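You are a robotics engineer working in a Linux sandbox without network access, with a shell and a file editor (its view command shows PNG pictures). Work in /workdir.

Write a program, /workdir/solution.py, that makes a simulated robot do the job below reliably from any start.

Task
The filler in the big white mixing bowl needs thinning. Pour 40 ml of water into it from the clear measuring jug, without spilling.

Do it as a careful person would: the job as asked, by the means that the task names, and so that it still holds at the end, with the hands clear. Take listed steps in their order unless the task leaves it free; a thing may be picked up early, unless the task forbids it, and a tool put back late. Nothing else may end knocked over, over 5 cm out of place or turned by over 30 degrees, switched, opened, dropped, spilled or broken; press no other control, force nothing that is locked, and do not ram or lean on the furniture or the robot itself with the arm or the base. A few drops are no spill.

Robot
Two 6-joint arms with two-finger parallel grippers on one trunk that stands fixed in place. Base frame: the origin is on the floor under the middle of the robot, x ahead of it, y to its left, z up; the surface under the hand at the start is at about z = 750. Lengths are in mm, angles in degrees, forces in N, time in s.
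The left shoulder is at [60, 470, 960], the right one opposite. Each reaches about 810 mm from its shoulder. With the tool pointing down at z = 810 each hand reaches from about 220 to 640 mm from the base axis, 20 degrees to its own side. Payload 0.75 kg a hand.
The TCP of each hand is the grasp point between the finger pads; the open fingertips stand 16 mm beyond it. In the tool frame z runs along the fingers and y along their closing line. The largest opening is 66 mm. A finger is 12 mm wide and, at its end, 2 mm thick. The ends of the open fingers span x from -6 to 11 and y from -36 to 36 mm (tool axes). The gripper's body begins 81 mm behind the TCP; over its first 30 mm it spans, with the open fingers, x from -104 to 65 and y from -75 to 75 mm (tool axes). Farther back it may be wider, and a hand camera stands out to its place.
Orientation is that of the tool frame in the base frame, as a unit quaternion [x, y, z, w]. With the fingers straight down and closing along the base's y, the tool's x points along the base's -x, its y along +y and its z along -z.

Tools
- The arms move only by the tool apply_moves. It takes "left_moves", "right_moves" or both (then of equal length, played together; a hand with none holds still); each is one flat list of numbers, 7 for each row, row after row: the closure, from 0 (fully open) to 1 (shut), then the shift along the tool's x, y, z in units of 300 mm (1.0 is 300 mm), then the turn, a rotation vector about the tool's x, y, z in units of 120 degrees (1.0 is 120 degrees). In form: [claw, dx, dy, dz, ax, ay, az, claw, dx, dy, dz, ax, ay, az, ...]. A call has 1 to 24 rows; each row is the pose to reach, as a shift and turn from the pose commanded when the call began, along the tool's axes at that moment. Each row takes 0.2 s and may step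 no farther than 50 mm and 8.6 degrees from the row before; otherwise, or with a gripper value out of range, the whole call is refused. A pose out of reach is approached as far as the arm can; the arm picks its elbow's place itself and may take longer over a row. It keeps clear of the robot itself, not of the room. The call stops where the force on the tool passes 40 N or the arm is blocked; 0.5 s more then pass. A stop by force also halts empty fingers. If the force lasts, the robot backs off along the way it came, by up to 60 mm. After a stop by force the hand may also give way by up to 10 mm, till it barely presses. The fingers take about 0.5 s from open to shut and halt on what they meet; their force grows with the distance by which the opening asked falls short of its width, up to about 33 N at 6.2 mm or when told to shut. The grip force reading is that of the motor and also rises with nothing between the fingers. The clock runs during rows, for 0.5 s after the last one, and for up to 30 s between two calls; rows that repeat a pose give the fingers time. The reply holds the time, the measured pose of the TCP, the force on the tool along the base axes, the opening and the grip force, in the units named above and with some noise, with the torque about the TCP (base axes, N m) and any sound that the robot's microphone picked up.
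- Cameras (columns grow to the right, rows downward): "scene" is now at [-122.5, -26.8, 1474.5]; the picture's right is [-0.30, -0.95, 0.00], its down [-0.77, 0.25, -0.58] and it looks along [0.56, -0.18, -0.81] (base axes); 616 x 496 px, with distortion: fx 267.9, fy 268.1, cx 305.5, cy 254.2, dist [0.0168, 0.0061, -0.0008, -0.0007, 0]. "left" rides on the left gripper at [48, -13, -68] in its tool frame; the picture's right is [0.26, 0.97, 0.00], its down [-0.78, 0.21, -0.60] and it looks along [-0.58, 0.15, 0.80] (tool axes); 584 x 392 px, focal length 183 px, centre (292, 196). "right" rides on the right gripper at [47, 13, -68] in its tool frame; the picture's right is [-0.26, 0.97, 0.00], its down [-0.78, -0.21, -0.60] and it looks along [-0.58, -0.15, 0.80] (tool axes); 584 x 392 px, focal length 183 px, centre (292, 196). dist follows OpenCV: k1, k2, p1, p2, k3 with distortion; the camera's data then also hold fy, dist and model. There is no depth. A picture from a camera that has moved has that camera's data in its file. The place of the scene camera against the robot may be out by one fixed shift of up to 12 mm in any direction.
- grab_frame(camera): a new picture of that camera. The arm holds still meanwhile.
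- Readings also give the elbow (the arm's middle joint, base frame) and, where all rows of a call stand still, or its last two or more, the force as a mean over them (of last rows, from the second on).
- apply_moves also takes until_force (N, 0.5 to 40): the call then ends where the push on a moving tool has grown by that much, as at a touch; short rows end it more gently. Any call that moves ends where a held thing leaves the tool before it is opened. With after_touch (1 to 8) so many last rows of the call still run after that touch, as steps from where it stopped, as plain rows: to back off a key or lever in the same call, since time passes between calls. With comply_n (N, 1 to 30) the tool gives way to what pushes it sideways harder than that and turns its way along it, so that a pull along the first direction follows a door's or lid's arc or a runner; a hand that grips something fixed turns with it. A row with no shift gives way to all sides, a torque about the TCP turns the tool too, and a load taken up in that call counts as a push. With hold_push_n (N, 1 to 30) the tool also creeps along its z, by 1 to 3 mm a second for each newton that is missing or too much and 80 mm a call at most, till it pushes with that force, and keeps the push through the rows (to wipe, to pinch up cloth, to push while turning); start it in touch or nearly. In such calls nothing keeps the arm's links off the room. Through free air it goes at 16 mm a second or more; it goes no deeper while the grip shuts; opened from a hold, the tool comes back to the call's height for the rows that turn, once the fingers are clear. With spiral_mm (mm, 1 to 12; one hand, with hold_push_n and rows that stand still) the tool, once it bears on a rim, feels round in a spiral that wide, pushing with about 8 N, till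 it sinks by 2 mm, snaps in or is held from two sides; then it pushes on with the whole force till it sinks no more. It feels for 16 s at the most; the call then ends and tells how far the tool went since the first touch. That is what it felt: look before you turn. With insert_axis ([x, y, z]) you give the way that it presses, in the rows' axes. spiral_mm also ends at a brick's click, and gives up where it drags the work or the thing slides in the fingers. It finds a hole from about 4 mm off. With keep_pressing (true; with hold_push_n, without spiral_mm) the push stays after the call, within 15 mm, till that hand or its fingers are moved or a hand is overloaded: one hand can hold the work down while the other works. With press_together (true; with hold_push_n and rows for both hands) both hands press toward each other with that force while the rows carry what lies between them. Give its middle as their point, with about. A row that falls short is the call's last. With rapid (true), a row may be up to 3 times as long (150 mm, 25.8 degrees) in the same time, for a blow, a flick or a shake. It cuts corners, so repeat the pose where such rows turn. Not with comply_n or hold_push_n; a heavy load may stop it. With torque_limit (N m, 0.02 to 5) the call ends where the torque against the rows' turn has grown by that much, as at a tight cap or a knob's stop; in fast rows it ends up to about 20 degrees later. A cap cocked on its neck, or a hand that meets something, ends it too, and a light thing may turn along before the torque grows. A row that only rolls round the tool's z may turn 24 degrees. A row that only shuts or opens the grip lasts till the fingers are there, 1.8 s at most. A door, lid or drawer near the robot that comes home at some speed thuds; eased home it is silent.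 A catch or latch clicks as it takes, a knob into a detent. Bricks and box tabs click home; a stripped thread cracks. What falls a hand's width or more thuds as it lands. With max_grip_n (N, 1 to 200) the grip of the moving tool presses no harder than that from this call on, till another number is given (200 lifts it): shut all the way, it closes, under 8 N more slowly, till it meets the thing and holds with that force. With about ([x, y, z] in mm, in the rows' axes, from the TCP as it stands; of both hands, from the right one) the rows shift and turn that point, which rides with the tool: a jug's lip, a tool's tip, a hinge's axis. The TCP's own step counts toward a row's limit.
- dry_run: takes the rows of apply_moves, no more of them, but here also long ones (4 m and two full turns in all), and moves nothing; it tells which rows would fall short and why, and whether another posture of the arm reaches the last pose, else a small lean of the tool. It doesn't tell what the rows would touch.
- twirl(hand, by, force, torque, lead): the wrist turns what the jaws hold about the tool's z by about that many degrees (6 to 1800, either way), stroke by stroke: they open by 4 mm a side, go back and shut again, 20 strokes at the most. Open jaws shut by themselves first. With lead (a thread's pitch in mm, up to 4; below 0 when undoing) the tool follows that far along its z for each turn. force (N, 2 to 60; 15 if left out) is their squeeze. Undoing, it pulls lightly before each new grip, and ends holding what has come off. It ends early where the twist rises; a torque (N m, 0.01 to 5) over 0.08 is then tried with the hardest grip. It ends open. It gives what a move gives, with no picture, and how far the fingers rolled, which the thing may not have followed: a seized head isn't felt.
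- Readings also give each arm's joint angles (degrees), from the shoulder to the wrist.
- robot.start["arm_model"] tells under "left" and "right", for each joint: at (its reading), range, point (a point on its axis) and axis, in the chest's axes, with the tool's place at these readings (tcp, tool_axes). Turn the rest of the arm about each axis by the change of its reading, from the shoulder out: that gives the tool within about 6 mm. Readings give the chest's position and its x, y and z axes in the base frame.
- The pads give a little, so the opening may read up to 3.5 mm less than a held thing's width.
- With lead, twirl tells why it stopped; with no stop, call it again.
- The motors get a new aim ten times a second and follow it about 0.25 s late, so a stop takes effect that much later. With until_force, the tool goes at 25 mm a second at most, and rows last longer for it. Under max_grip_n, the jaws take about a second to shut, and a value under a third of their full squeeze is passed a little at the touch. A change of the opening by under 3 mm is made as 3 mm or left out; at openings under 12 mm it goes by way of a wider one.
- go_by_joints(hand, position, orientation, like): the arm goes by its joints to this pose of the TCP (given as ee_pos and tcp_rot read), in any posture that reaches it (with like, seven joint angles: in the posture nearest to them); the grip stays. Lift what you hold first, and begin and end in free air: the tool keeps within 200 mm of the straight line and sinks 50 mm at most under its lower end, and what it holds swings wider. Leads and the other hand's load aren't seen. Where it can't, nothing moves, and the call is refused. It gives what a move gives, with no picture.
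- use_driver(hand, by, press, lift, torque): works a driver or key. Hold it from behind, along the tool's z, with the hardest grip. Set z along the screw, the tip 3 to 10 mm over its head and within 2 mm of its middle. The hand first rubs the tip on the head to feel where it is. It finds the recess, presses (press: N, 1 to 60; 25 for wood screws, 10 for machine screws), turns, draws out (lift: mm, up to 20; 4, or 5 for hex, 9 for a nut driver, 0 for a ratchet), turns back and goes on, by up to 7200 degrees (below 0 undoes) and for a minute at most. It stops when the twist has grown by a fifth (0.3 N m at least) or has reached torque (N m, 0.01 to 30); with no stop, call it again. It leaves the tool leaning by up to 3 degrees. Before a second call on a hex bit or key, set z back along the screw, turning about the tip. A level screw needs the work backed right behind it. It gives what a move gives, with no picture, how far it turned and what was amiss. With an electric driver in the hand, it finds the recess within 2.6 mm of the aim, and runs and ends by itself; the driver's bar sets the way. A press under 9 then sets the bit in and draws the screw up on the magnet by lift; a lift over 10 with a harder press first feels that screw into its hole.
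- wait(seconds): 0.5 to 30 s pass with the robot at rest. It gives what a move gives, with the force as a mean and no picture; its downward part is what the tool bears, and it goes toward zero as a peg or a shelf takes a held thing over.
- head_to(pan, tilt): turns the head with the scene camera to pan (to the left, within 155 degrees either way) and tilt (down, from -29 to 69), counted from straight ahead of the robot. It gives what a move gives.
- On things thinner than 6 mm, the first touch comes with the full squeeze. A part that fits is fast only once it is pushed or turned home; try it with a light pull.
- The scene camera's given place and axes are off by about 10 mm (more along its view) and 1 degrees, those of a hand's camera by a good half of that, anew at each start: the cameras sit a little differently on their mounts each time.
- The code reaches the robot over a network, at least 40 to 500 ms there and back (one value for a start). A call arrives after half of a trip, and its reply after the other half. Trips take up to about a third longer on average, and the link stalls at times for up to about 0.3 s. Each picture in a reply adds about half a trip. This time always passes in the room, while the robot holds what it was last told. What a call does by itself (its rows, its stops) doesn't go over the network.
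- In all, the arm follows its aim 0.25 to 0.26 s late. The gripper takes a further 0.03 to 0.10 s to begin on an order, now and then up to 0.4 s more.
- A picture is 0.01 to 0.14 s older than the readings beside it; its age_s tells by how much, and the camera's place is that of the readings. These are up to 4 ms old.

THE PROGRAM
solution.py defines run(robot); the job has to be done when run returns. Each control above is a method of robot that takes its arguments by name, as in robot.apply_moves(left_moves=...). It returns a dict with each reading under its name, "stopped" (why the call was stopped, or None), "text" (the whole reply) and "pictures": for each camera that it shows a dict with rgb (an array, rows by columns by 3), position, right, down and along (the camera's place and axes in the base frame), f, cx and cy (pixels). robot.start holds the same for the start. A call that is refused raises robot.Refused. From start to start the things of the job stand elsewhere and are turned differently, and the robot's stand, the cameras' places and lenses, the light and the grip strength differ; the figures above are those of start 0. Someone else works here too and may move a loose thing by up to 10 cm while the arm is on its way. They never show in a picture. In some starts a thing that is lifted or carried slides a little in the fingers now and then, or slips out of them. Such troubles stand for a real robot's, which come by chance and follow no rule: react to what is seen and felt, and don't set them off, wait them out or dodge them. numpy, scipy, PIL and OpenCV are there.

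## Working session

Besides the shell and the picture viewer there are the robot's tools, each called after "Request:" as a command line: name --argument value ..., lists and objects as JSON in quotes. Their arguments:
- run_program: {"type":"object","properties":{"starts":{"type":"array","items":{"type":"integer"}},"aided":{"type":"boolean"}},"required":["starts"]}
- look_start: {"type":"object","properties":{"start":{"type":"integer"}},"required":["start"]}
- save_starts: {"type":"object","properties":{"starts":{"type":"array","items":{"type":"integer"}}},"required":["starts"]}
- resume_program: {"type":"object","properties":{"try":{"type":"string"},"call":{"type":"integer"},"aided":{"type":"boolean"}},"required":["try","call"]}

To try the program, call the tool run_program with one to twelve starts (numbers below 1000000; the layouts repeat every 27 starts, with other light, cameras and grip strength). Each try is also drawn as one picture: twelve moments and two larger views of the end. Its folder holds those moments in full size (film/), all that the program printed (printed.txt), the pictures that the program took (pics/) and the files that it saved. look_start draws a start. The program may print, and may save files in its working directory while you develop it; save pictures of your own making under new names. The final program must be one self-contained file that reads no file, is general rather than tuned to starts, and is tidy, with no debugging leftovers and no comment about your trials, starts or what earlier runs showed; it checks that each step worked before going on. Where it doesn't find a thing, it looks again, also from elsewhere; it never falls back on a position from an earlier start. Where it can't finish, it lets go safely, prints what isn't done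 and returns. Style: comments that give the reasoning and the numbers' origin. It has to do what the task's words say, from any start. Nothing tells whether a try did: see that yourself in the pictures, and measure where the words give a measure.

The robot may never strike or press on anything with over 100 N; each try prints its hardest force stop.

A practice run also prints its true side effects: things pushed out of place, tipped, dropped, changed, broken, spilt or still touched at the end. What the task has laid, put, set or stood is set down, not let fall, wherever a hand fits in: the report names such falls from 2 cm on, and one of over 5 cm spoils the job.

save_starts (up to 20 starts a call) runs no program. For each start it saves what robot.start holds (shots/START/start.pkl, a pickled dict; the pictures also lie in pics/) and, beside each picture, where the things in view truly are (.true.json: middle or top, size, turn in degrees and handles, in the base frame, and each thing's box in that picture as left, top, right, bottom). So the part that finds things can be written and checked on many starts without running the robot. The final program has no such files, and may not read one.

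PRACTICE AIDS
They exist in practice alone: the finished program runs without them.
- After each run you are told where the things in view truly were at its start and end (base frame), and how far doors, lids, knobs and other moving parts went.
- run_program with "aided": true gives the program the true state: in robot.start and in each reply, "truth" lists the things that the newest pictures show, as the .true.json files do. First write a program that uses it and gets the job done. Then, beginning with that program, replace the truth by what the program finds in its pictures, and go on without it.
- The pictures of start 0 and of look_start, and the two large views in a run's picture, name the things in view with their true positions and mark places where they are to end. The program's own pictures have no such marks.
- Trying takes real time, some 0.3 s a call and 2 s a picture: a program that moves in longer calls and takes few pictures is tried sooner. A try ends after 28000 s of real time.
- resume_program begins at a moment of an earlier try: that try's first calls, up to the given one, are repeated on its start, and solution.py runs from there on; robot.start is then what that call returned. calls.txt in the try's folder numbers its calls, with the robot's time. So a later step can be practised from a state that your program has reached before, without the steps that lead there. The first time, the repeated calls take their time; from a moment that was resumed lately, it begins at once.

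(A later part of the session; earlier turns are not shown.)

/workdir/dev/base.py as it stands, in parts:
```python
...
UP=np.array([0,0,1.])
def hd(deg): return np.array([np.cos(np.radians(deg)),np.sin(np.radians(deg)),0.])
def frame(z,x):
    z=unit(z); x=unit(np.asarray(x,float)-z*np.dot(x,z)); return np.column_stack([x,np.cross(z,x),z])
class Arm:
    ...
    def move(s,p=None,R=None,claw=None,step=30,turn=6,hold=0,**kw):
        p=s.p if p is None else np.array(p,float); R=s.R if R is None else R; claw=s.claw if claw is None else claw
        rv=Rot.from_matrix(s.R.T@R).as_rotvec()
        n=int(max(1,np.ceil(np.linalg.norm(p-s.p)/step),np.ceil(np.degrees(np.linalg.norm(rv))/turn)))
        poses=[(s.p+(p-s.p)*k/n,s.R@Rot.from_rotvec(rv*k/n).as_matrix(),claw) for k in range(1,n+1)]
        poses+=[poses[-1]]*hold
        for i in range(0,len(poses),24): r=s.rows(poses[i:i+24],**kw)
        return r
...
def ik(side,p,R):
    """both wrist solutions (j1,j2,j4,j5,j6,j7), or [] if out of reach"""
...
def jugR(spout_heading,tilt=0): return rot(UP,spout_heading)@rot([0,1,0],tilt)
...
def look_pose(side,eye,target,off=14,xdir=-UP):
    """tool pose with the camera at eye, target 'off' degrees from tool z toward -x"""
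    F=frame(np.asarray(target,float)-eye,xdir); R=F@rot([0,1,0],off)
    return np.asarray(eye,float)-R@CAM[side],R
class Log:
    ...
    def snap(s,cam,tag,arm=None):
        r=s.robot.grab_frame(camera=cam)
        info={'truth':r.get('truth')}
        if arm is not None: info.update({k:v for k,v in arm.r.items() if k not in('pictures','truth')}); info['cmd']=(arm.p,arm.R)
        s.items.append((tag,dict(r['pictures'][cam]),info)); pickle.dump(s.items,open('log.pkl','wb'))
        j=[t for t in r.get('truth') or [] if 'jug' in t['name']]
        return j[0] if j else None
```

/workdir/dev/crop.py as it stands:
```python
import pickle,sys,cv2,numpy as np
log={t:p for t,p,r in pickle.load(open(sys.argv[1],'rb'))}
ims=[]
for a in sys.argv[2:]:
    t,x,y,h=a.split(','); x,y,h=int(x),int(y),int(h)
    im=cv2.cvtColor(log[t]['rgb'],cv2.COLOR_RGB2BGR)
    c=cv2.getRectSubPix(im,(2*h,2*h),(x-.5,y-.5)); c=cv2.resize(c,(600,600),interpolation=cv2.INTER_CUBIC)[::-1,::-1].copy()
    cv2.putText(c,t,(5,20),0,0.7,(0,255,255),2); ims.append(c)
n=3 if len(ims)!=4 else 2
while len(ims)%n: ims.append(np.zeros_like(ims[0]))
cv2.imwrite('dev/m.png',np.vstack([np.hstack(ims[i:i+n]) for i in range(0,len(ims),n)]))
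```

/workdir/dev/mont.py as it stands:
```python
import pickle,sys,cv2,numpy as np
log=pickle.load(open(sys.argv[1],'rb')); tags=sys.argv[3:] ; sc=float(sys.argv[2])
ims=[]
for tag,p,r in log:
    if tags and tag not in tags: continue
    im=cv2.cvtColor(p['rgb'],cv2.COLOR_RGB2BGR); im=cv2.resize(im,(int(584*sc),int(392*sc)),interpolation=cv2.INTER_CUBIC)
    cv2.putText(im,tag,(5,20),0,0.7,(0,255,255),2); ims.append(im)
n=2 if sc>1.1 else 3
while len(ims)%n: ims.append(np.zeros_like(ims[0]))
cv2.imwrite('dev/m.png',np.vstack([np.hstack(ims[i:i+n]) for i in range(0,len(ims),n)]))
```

View /workdir/dev/m.png

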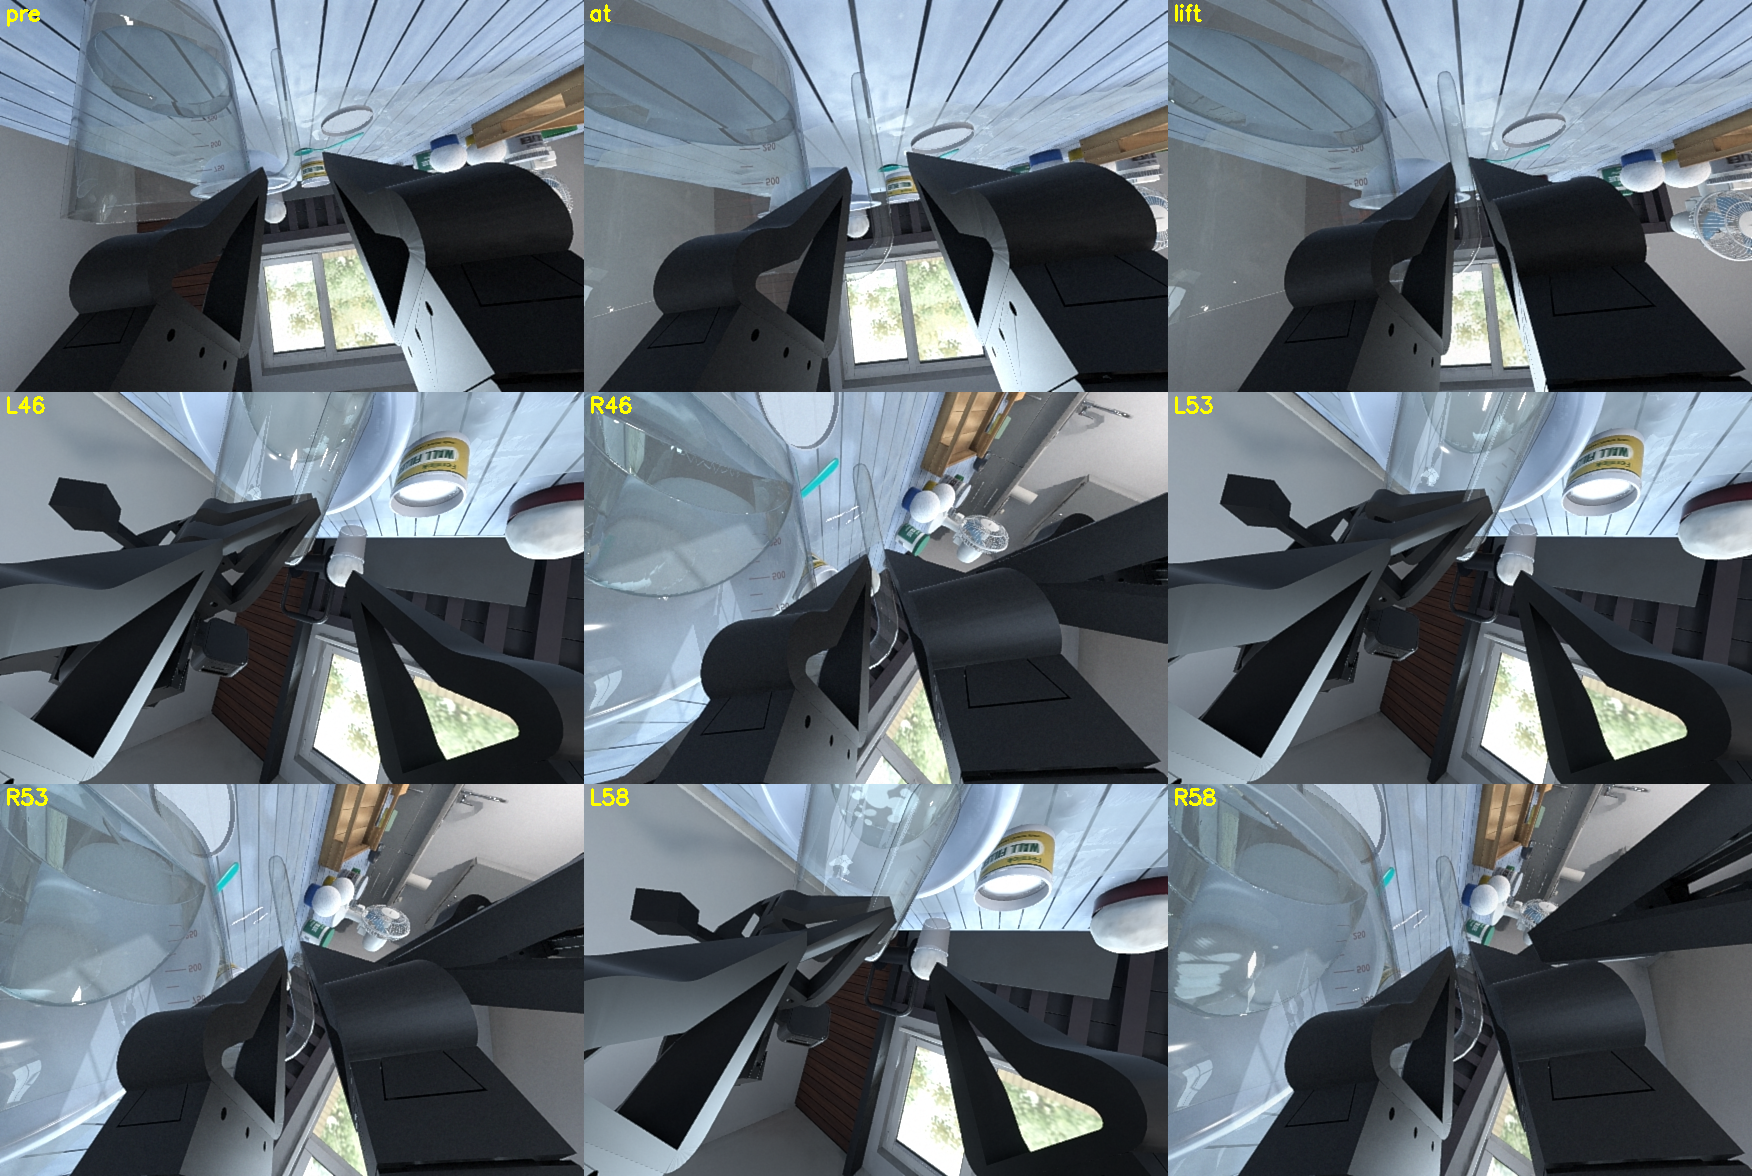

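View /workdir/runs/004_start0/film.png

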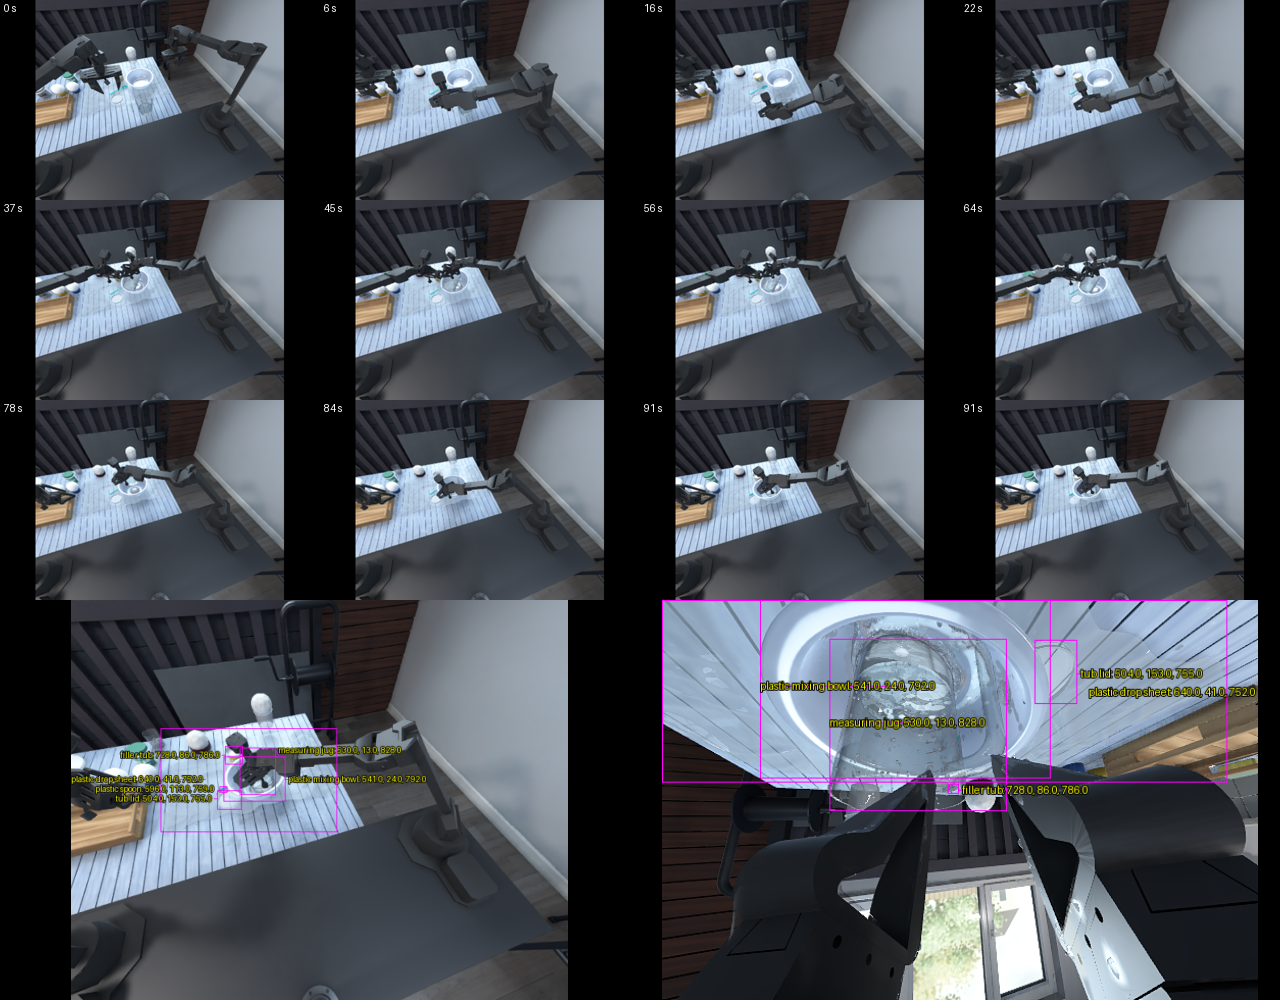

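```bash
cd /workdir; python3 dev/crop.py runs/004_start0/log.pkl pre,170,130,140 lift,150,140,150 t0,150,140,150 R46,150,140,150 R56,150,140,150 R60,150,140,150
```

```text
(no output)
```

View /workdir/dev/m.png

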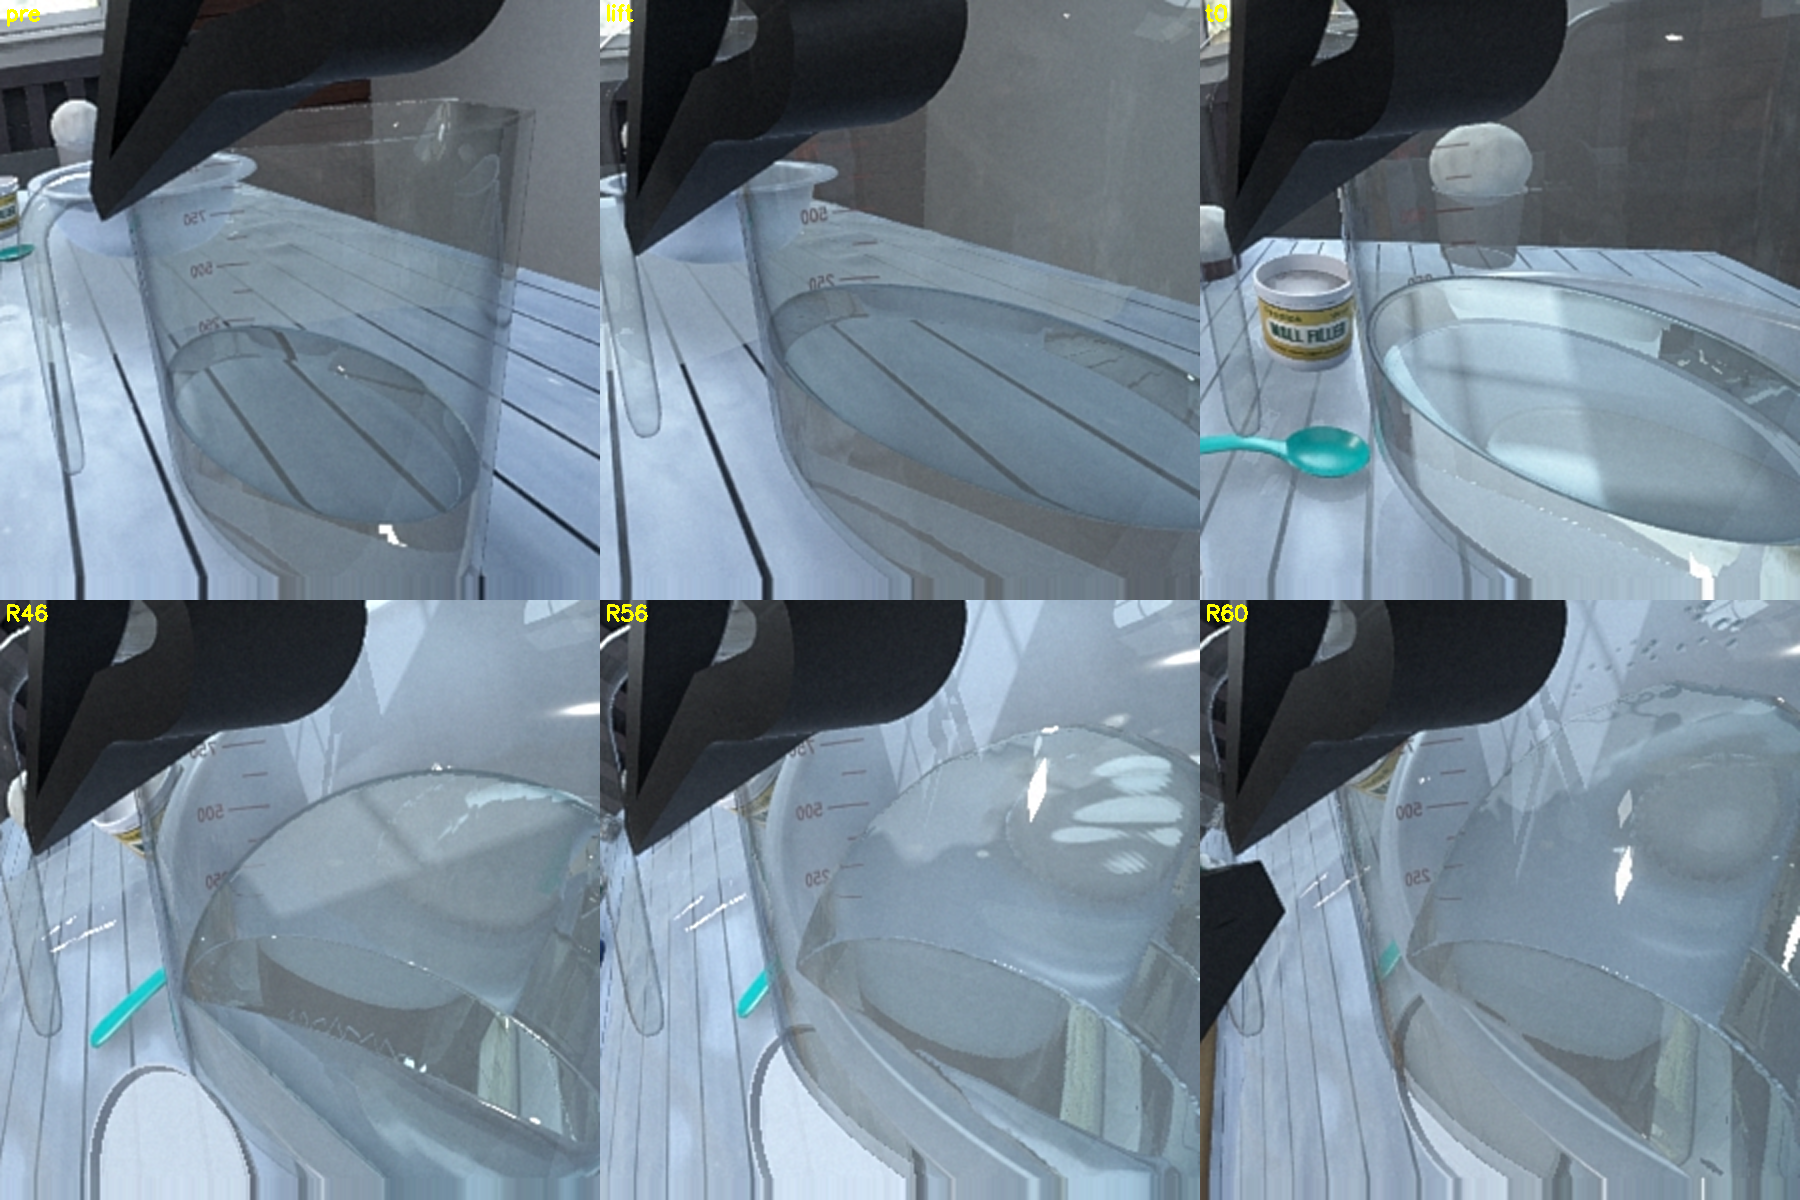

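```bash
cd /workdir; python3 dev/mont.py runs/004_start12/log.pkl 1.0 pre pre2 at
```

```text
(no output)
```

View /workdir/dev/m.png

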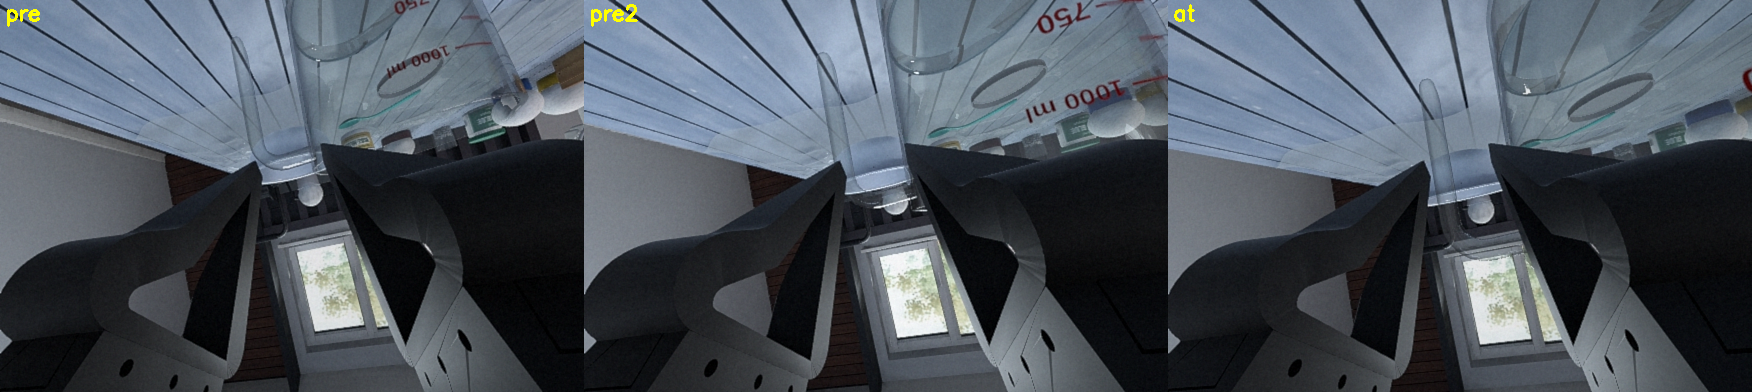

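```bash
cd /workdir; python3 - <<'E'
import pickle
l=pickle.load(open('runs/004_start0/log.pkl','rb'))
for t,p,r in l:
    if t in('shut','lift','t0','R46','R50','R53','R56','R58','R60','down'):
        print(t,r['time'],r['right_wrist_force'],r.get('right_mean force'),r['right_torque'],r['right_grasp_force'],[k for k in r if not k.startswith(('left','right','chest'))])
print([r for t,p,r in l if t=='R60'][0]['text'])
E
ls runs/004_start0/film; python3 dev/crop.py runs/004_start0/log.pkl R53,110,200,110 R56,110,200,110 R58,110,200,110 R60,110,200,110
```

```text
shut 15.7 [-4.1, -9.2, 3.7] [-4.26, -9.87, 4.28] [-0.17, -0.12, -0.19] 33.4 ['truth', 'stopped', 'text', 'time', 'head pan, tilt', 'cmd']
lift 19.5 [1.1, 1.6, -13.0] [0.18, -0.02, -13.51] [0.66, 0.0, 0.25] 33.2 ['truth', 'stopped', 'text', 'time', 'head pan, tilt', 'cmd']
t0 25.8 [-16.9, -23.1, -6.1] [-17.03, -23.1, -5.51] [0.38, 0.04, 0.05] 33.0 ['truth', 'stopped', 'text', 'time', 'head pan, tilt', 'cmd']
R46 40.6 [10.1, -7.1, -12.8] [9.89, -6.51, -12.87] [0.5, 0.03, 0.58] 32.8 ['truth', 'stopped', 'text', 'time', 'head pan, tilt', 'cmd']
R50 45.3 [11.6, -2.0, -13.5] [12.15, -0.47, -12.9] [0.23, -0.58, 0.4] 32.8 ['truth', 'stopped', 'text', 'time', 'head pan, tilt', 'cmd']
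R53 50.1 [10.5, 2.7, -14.3] [11.57, 2.1, -13.68] [0.19, -0.7, 0.11] 32.9 ['truth', 'stopped', 'text', 'time', 'head pan, tilt', 'cmd']
R56 54.9 [5.1, -2.9, -13.9] [5.91, -2.42, -13.13] [0.12, -0.65, 0.07] 33.1 ['truth', 'stopped', 'text', 'time', 'head pan, tilt', 'cmd']
R58 59.6 [14.5, 3.9, -12.6] [14.28, 4.3, -13.07] [0.08, -0.52, 0.17] 33.3 ['truth', 'stopped', 'text', 'time', 'head pan, tilt', 'cmd']
R60 64.4 [3.3, 2.7, -11.3] [3.02, 2.58, -11.71] [-0.03, -0.21, -0.26] 33.0 ['truth', 'stopped', 'text', 'time', 'head pan, tilt', 'cmd']
down 84.2 [-0.8, 0.2, 24.2] [-1.42, 0.74, 23.96] [-0.92, -0.17, -0.4] 33.2 ['truth', 'stopped', 'text', 'time', 'head pan, tilt', 'stops so far', 'cmd']
time: 64.4
left_ee_pos: [508.6, 47.7, 973.5]
left_tcp_rot: [0.34, 0.844, -0.16, 0.382]
left_wrist_force: [0.7, 2.1, 3.4]
left_mean force: [0.33, 0.63, 3.44]
left_torque: [-0.35, -0.17, 0.09]
left_gripper_width: 66.0
left_grasp_force: 0.1
left_joint angles: [42.8, 25.5, 0.0, 84.0, 4.0, 21.7, -4.1]
left_elbow: [194.1, 345.9, 1204.9]
right_ee_pos: [527.9, 27.0, 971.4]
right_tcp_rot: [-0.041, 0.839, 0.516, 0.168]
right_wrist_force: [3.3, 2.7, -11.3]
right_mean force: [3.02, 2.58, -11.71]
right_torque: [-0.03, -0.21, -0.26]
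right_gripper_width: 9.6
right_grasp_force: 33.0
right_joint angles: [37.4, 41.5, 0.0, 66.3, 72.9, 35.4, -17.7]
right_elbow: [253.0, -322.2, 1145.1]
right joints allow a turn about the tool's z of: [190.0, -150.0]
chest position: [0.1, 0.1, 960.1]
chest axes: [[1.0, 0.0, -0.0001], [0.0, 1.0, 0.0], [0.0001, 0.0, 1.0]]
head pan, tilt: [-17.6, 54.3]
00_0s.png
01_6s.png
02_16s.png
03_22s.png
04_37s.png
05_45s.png
06_56s.png
07_64s.png
08_78s.png
09_84s.png
10_91s.png
11_91s.png
```

View /workdir/dev/m.png

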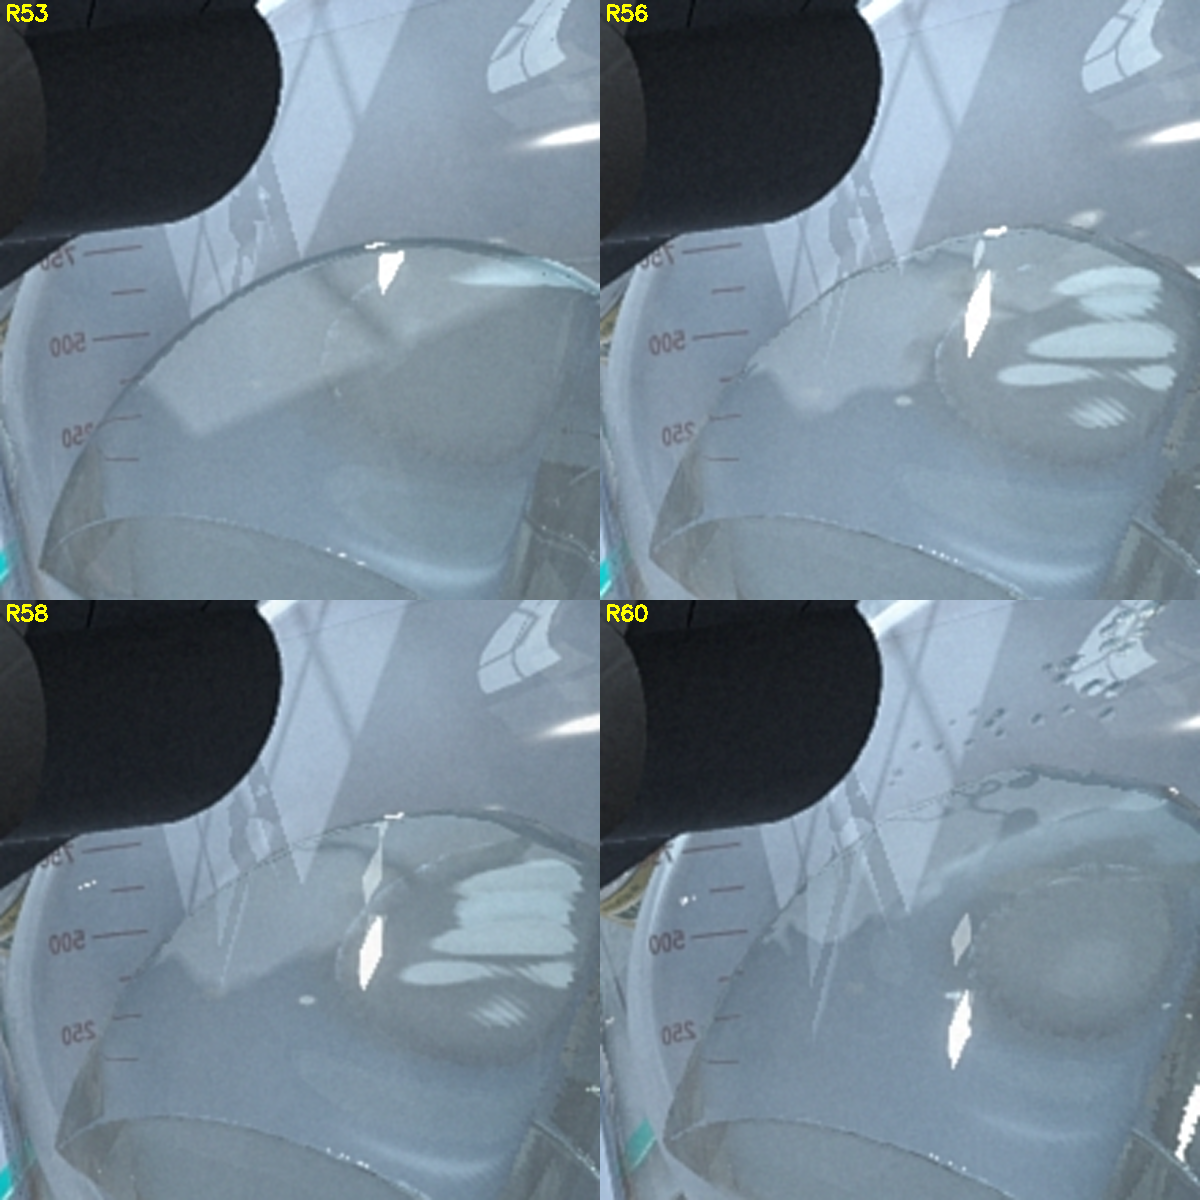

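```bash
cd /workdir; head -18 runs/004_start0/calls.txt | tr '\n' ';'
cat >> dev/base.py <<'E'
def servo(A,p,R,step=15,turn=3,n=2):
    """go to the pose by the readings; keeps the command offset"""
    off=getattr(A,'off',np.zeros(3)); Ro=getattr(A,'Ro',np.eye(3))
    A.move(p+off,Ro@R,step=step,turn=turn,hold=2)
    for i in range(n):
        e=p-A.mp; w=Rot.from_matrix(R@A.mR.T).as_rotvec()
        if np.linalg.norm(e)<5 and np.degrees(np.linalg.norm(w))<1: break
        off=off+0.8*e; Ro=Rot.from_rotvec(0.8*w).as_matrix()@Ro
        A.move(p+off,Ro@R,step=5,turn=1,hold=2)
    A.off,A.Ro=off,Ro
E
cat > dev/e3.py <<'E'
LIP=np.array([75,0,145.]); G=np.array([-91.5,0,90.])
def run(robot):
    L=Arm(robot,'left'); A=Arm(robot,'right'); log=Log(robot); A.claw=1; sg=1
    # command is ~29 mm above the reading
    A.p=A.mp+np.array([1.63,5.6,29.4]); A.R=Rot.from_rotvec(np.radians([2.45,-.8,.66])).as_matrix()@A.mR
    A.off=np.array([1.63,5.6,29.4]); A.Ro=A.R@A.mR.T
    c=sn=np.sqrt(.5); T=frame([0,sg*c,-sn],-np.array([0,sg*sn,c]))
    servo(A,A.mp+[0,0,110],A.mR)
    S=np.array([370,-60,880.]); M=np.array([0,0,60.])
    def go(t,tilt):
        Rj=jugR(t-90*sg,tilt); servo(A,S+M+Rj@(G-M),Rj@T); print(t,tilt,A.mp-(S+M+Rj@(G-M)),A.off,A.q)
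    def view(h,el,dist,tag,off=14,zt=45):
        tg=S+[0,0,zt]; eye=tg+dist*(hd(h)*np.cos(np.radians(el))+UP*np.sin(np.radians(el)))
        lp,lR=look_pose('left',eye,tg,off); print(tag,ik('left',lp,lR)[:1]); L.move(lp,lR,hold=3); print(log.snap('left',tag,A))
    go(60,0)
    view(80,35,260,'a')
    view(60,25,210,'b',22)
    view(60,40,210,'c',22)
    view(60,10,210,'d',30)
    view(60,10,170,'e',50)
    view(60,25,210,'f',22)
    go(60,25); print(log.snap('left','g',A))
    go(60,45); print(log.snap('left','h',A))
    go(60,0); print(log.snap('left','i',A))
    view(110,25,210,'j',22)
    view(130,20,250,'k',22)
    view(90,70,250,'l',10)
E
cat dev/base.py dev/e3.py > solution.py
```

```text
1 2.1 s apply_moves;2 5.6 s apply_moves;3 7.8 s apply_moves;4 8.2 s grab_frame;5 10.4 s apply_moves;6 10.8 s grab_frame;7 13.1 s apply_moves;8 13.4 s grab_frame;9 15.7 s apply_moves;10 16.0 s grab_frame;11 19.5 s apply_moves;12 19.9 s grab_frame;13 21.9 s apply_moves;14 25.8 s apply_moves;15 26.1 s grab_frame;16 31.8 s apply_moves;17 34.8 s apply_moves;18 36.9 s apply_moves;
```

Request:
resume_program --try "004_start0" --call 11 --aided true

```text
start 0: the program ran to its end; ended at 79 s after 33 calls; force stops 0; side effects: water jug is still touched; picture: runs/005_start0/film.png
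truly, at the start (base frame, mm): measuring jug middle [326.0, -51.0, 822.0], turned 95.0 degrees; plastic mixing bowl middle [625.0, -94.0, 790.0], turned -90.0 degrees; tub lid middle [507.0, 133.0, 755.0], turned -90.0 degrees
truly, at the end (base frame, mm): measuring jug middle [363.0, -53.0, 943.0], turned 148.0 degrees; plastic mixing bowl middle [625.0, -94.0, 790.0], turned -90.0 degrees; tub lid middle [507.0, 133.0, 755.0], turned -90.0 degrees; plastic spoon middle [600.0, 109.0, 758.0], turned -72.0 degrees; plastic drop sheet middle [646.0, 38.0, 752.0], its own corners [[421.0, 388.0, 764.0], [432.0, -309.0, 756.0], [857.0, -302.0, 751.0], [809.0, 383.0, 757.0]], 100% lying open
 145.0], 'yaw': 148.0, 'tilt': 2, 'foot_top_z': [874.0, 1025.0], 'handles': [[296.0, -11.0, 956.0]]}
c []
{'name': 'measuring jug', 'centre': [364.0, -54.0, 949.0], 'size': [173.0, 120.0, 145.0], 'yaw': 148.0, 'tilt': 2, 'foot_top_z': [874.0, 1024.0], 'handles': [[296.0, -11.0, 956.0]]}
d [array([ 32.84,  44.  ,  55.81,  50.67,  81.55, -95.76])]
{'name': 'measuring jug', 'centre': [364.0, -54.0, 949.0], 'size': [173.0, 120.0, 145.0], 'yaw': 148.0, 'tilt': 2, 'foot_top_z': [874.0, 1024.0], 'handles': [[296.0, -11.0, 956.0]]}
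e [array([ 41.61,  46.66,  48.99,  29.9 ,  79.31, -82.74])]
{'name': 'measuring jug', 'centre': [364.0, -54.0, 949.0], 'size': [173.0, 120.0, 145.0], 'yaw': 148.0, 'tilt': 2, 'foot_top_z': [874.0, 1024.0], 'handles': [[296.0, -11.0, 956.0]]}
f [array([ 36.15,  43.4 ,  45.42,  42.78,  86.67, -84.69])]
{'name': 'measuring jug', 'centre': [364.0, -54.0, 949.0], 'size': [173.0, 120.0, 145.0], 'yaw': 148.0, 'tilt': 2, 'foot_top_z': [874.0, 1024.0], 'handles': [[296.0, -11.0, 956.0]]}
60 25 [-1.76 -0.32 -3.96] [ 0.28  0.16 16.36] [ 51.8   7.4   0.  105.9  49.6  31.8 -33.3]
{'name': 'measuring jug', 'centre': [360.0, -54.0, 942.0], 'size': [173.0, 120.0, 145.0], 'yaw': 148.0, 'tilt': 25, 'foot_top_z': [835.0, 1048.0], 'handles': [[301.0, -17.0, 982.0]]}
60 45 [ 0.36 -0.54  3.69] [1.76 1.47 5.89] [ 41.8  10.1   0.  102.7  69.7  48.2 -40.7]
{'name': 'measuring jug', 'centre': [364.0, -55.0, 951.0], 'size': [173.0, 120.0, 145.0], 'yaw': 148.0, 'tilt': 45, 'foot_top_z': [835.0, 1067.0], 'handles': [[321.0, -27.0, 1013.0]]}
60 0 [ 0.14  0.15 -6.3 ] [-1.51  1.07 14.77] [ 64.3   9.1   0.  108.7  -9.6  18.1  12. ]
{'name': 'measuring jug', 'centre': [363.0, -53.0, 937.0], 'size': [173.0, 120.0, 145.0], 'yaw': 148.0, 'tilt': 3, 'foot_top_z': [861.0, 1014.0], 'handles': [[295.0, -10.0, 944.0]]}
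j [array([ 51.08,   7.58, 103.23,  25.94,  30.36, -36.84])]
{'name': 'measuring jug', 'centre': [363.0, -53.0, 938.0], 'size': [173.0, 120.0, 145.0], 'yaw': 148.0, 'tilt': 3, 'foot_top_z': [861.0, 1014.0], 'handles': [[295.0, -10.0, 944.0]]}
k [array([ 66.5 ,  -2.61, 117.87, -35.03,  21.58,  44.31])]
{'name': 'measuring jug', 'centre': [363.0, -53.0, 938.0], 'size': [173.0, 120.0, 145.0], 'yaw': 148.0, 'tilt': 3, 'foot_top_z': [861.0, 1014.0], 'handles': [[295.0, -10.0, 944.0]]}
l []
{'name': 'measuring jug', 'centre': [363.0, -53.0, 943.0], 'size': [173.0, 120.0, 145.0], 'yaw': 148.0, 'tilt': 2, 'foot_top_z': [867.0, 1018.0], 'handles': [[295.0, -11.0, 950.0]]}
```

```bash
cd /workdir; python3 dev/mont.py runs/005_start0/log.pkl 1.0 a b c d e g h j k; python3 -c "
import cv2; m=cv2.imread('dev/m.png'); cv2.imwrite('dev/m.png',m[::-1,::-1])"
```

```text
(no output)
```

View /workdir/dev/m.png

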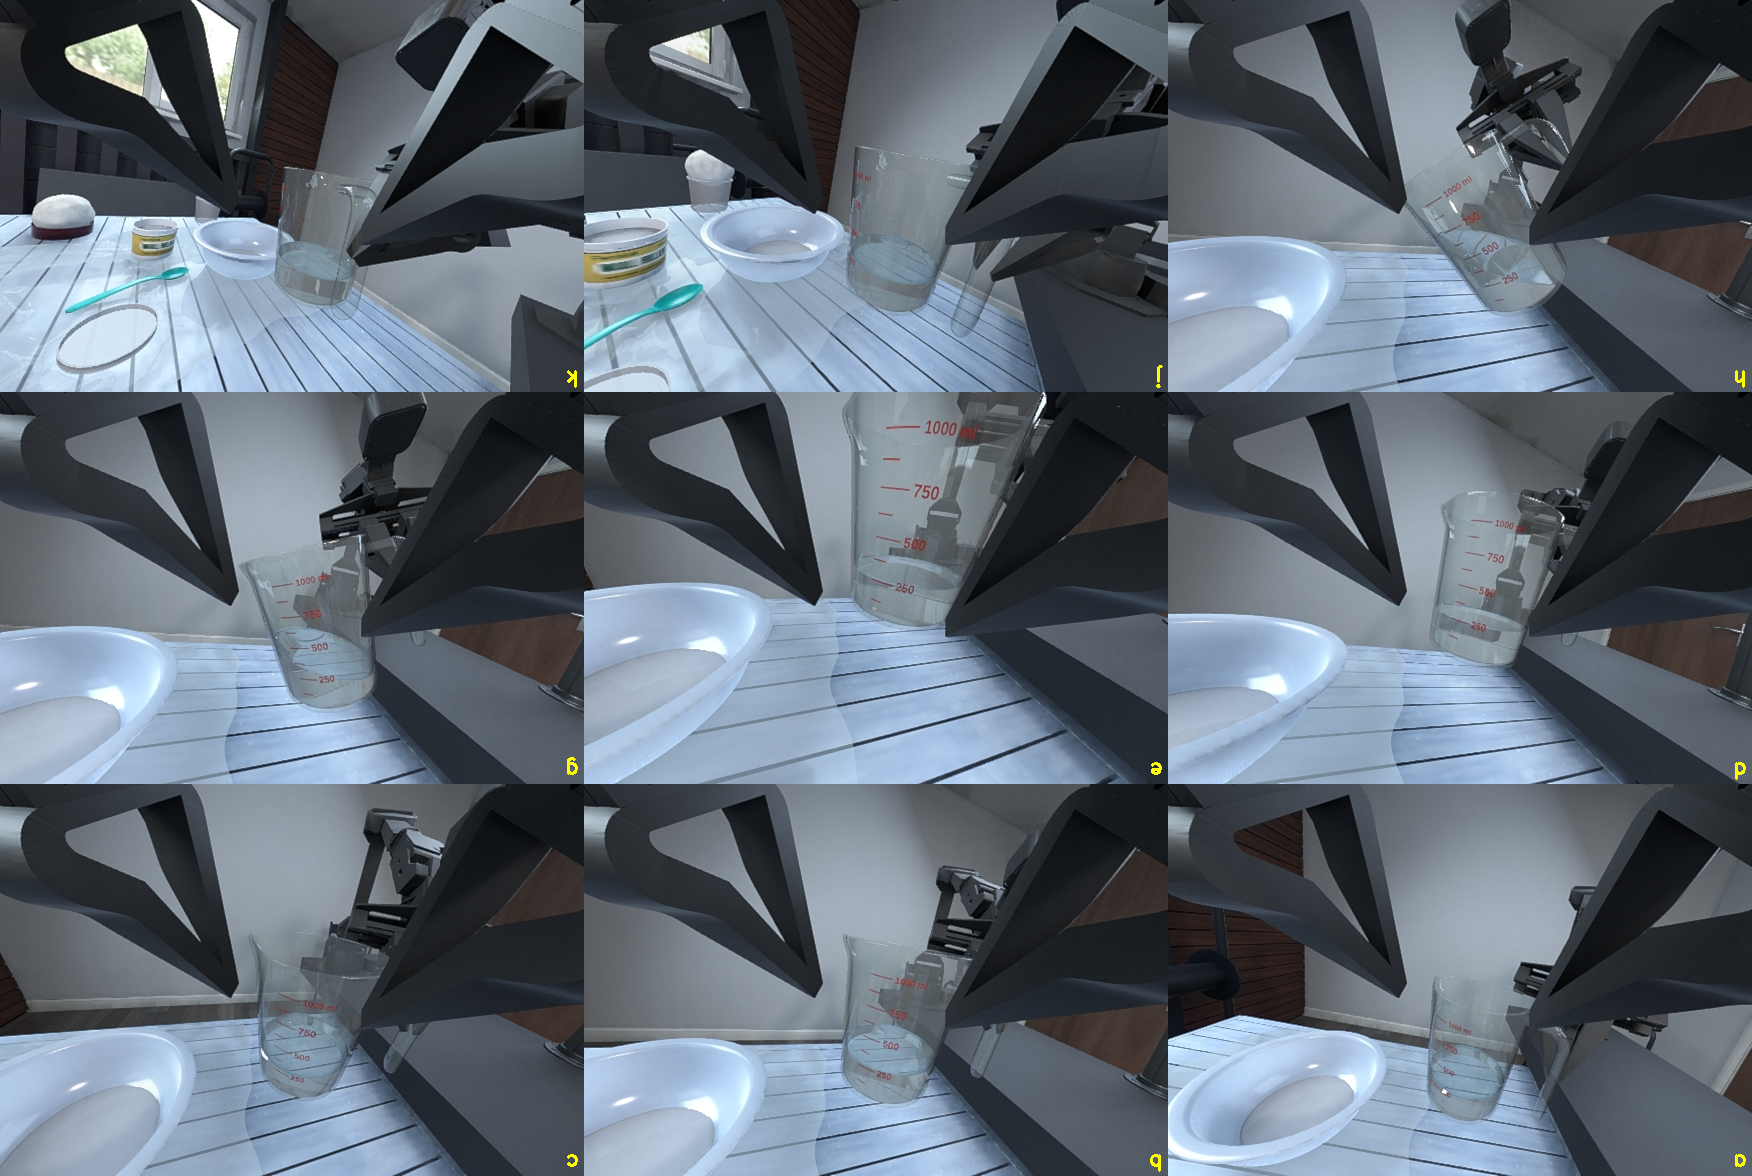

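```bash
cd /workdir; python3 dev/crop.py runs/005_start0/log.pkl b,275,160,100 c,275,160,100 d,255,205,100 e,240,275,120 h,260,180,110 l,290,90,100
```

```text
(no output)
```

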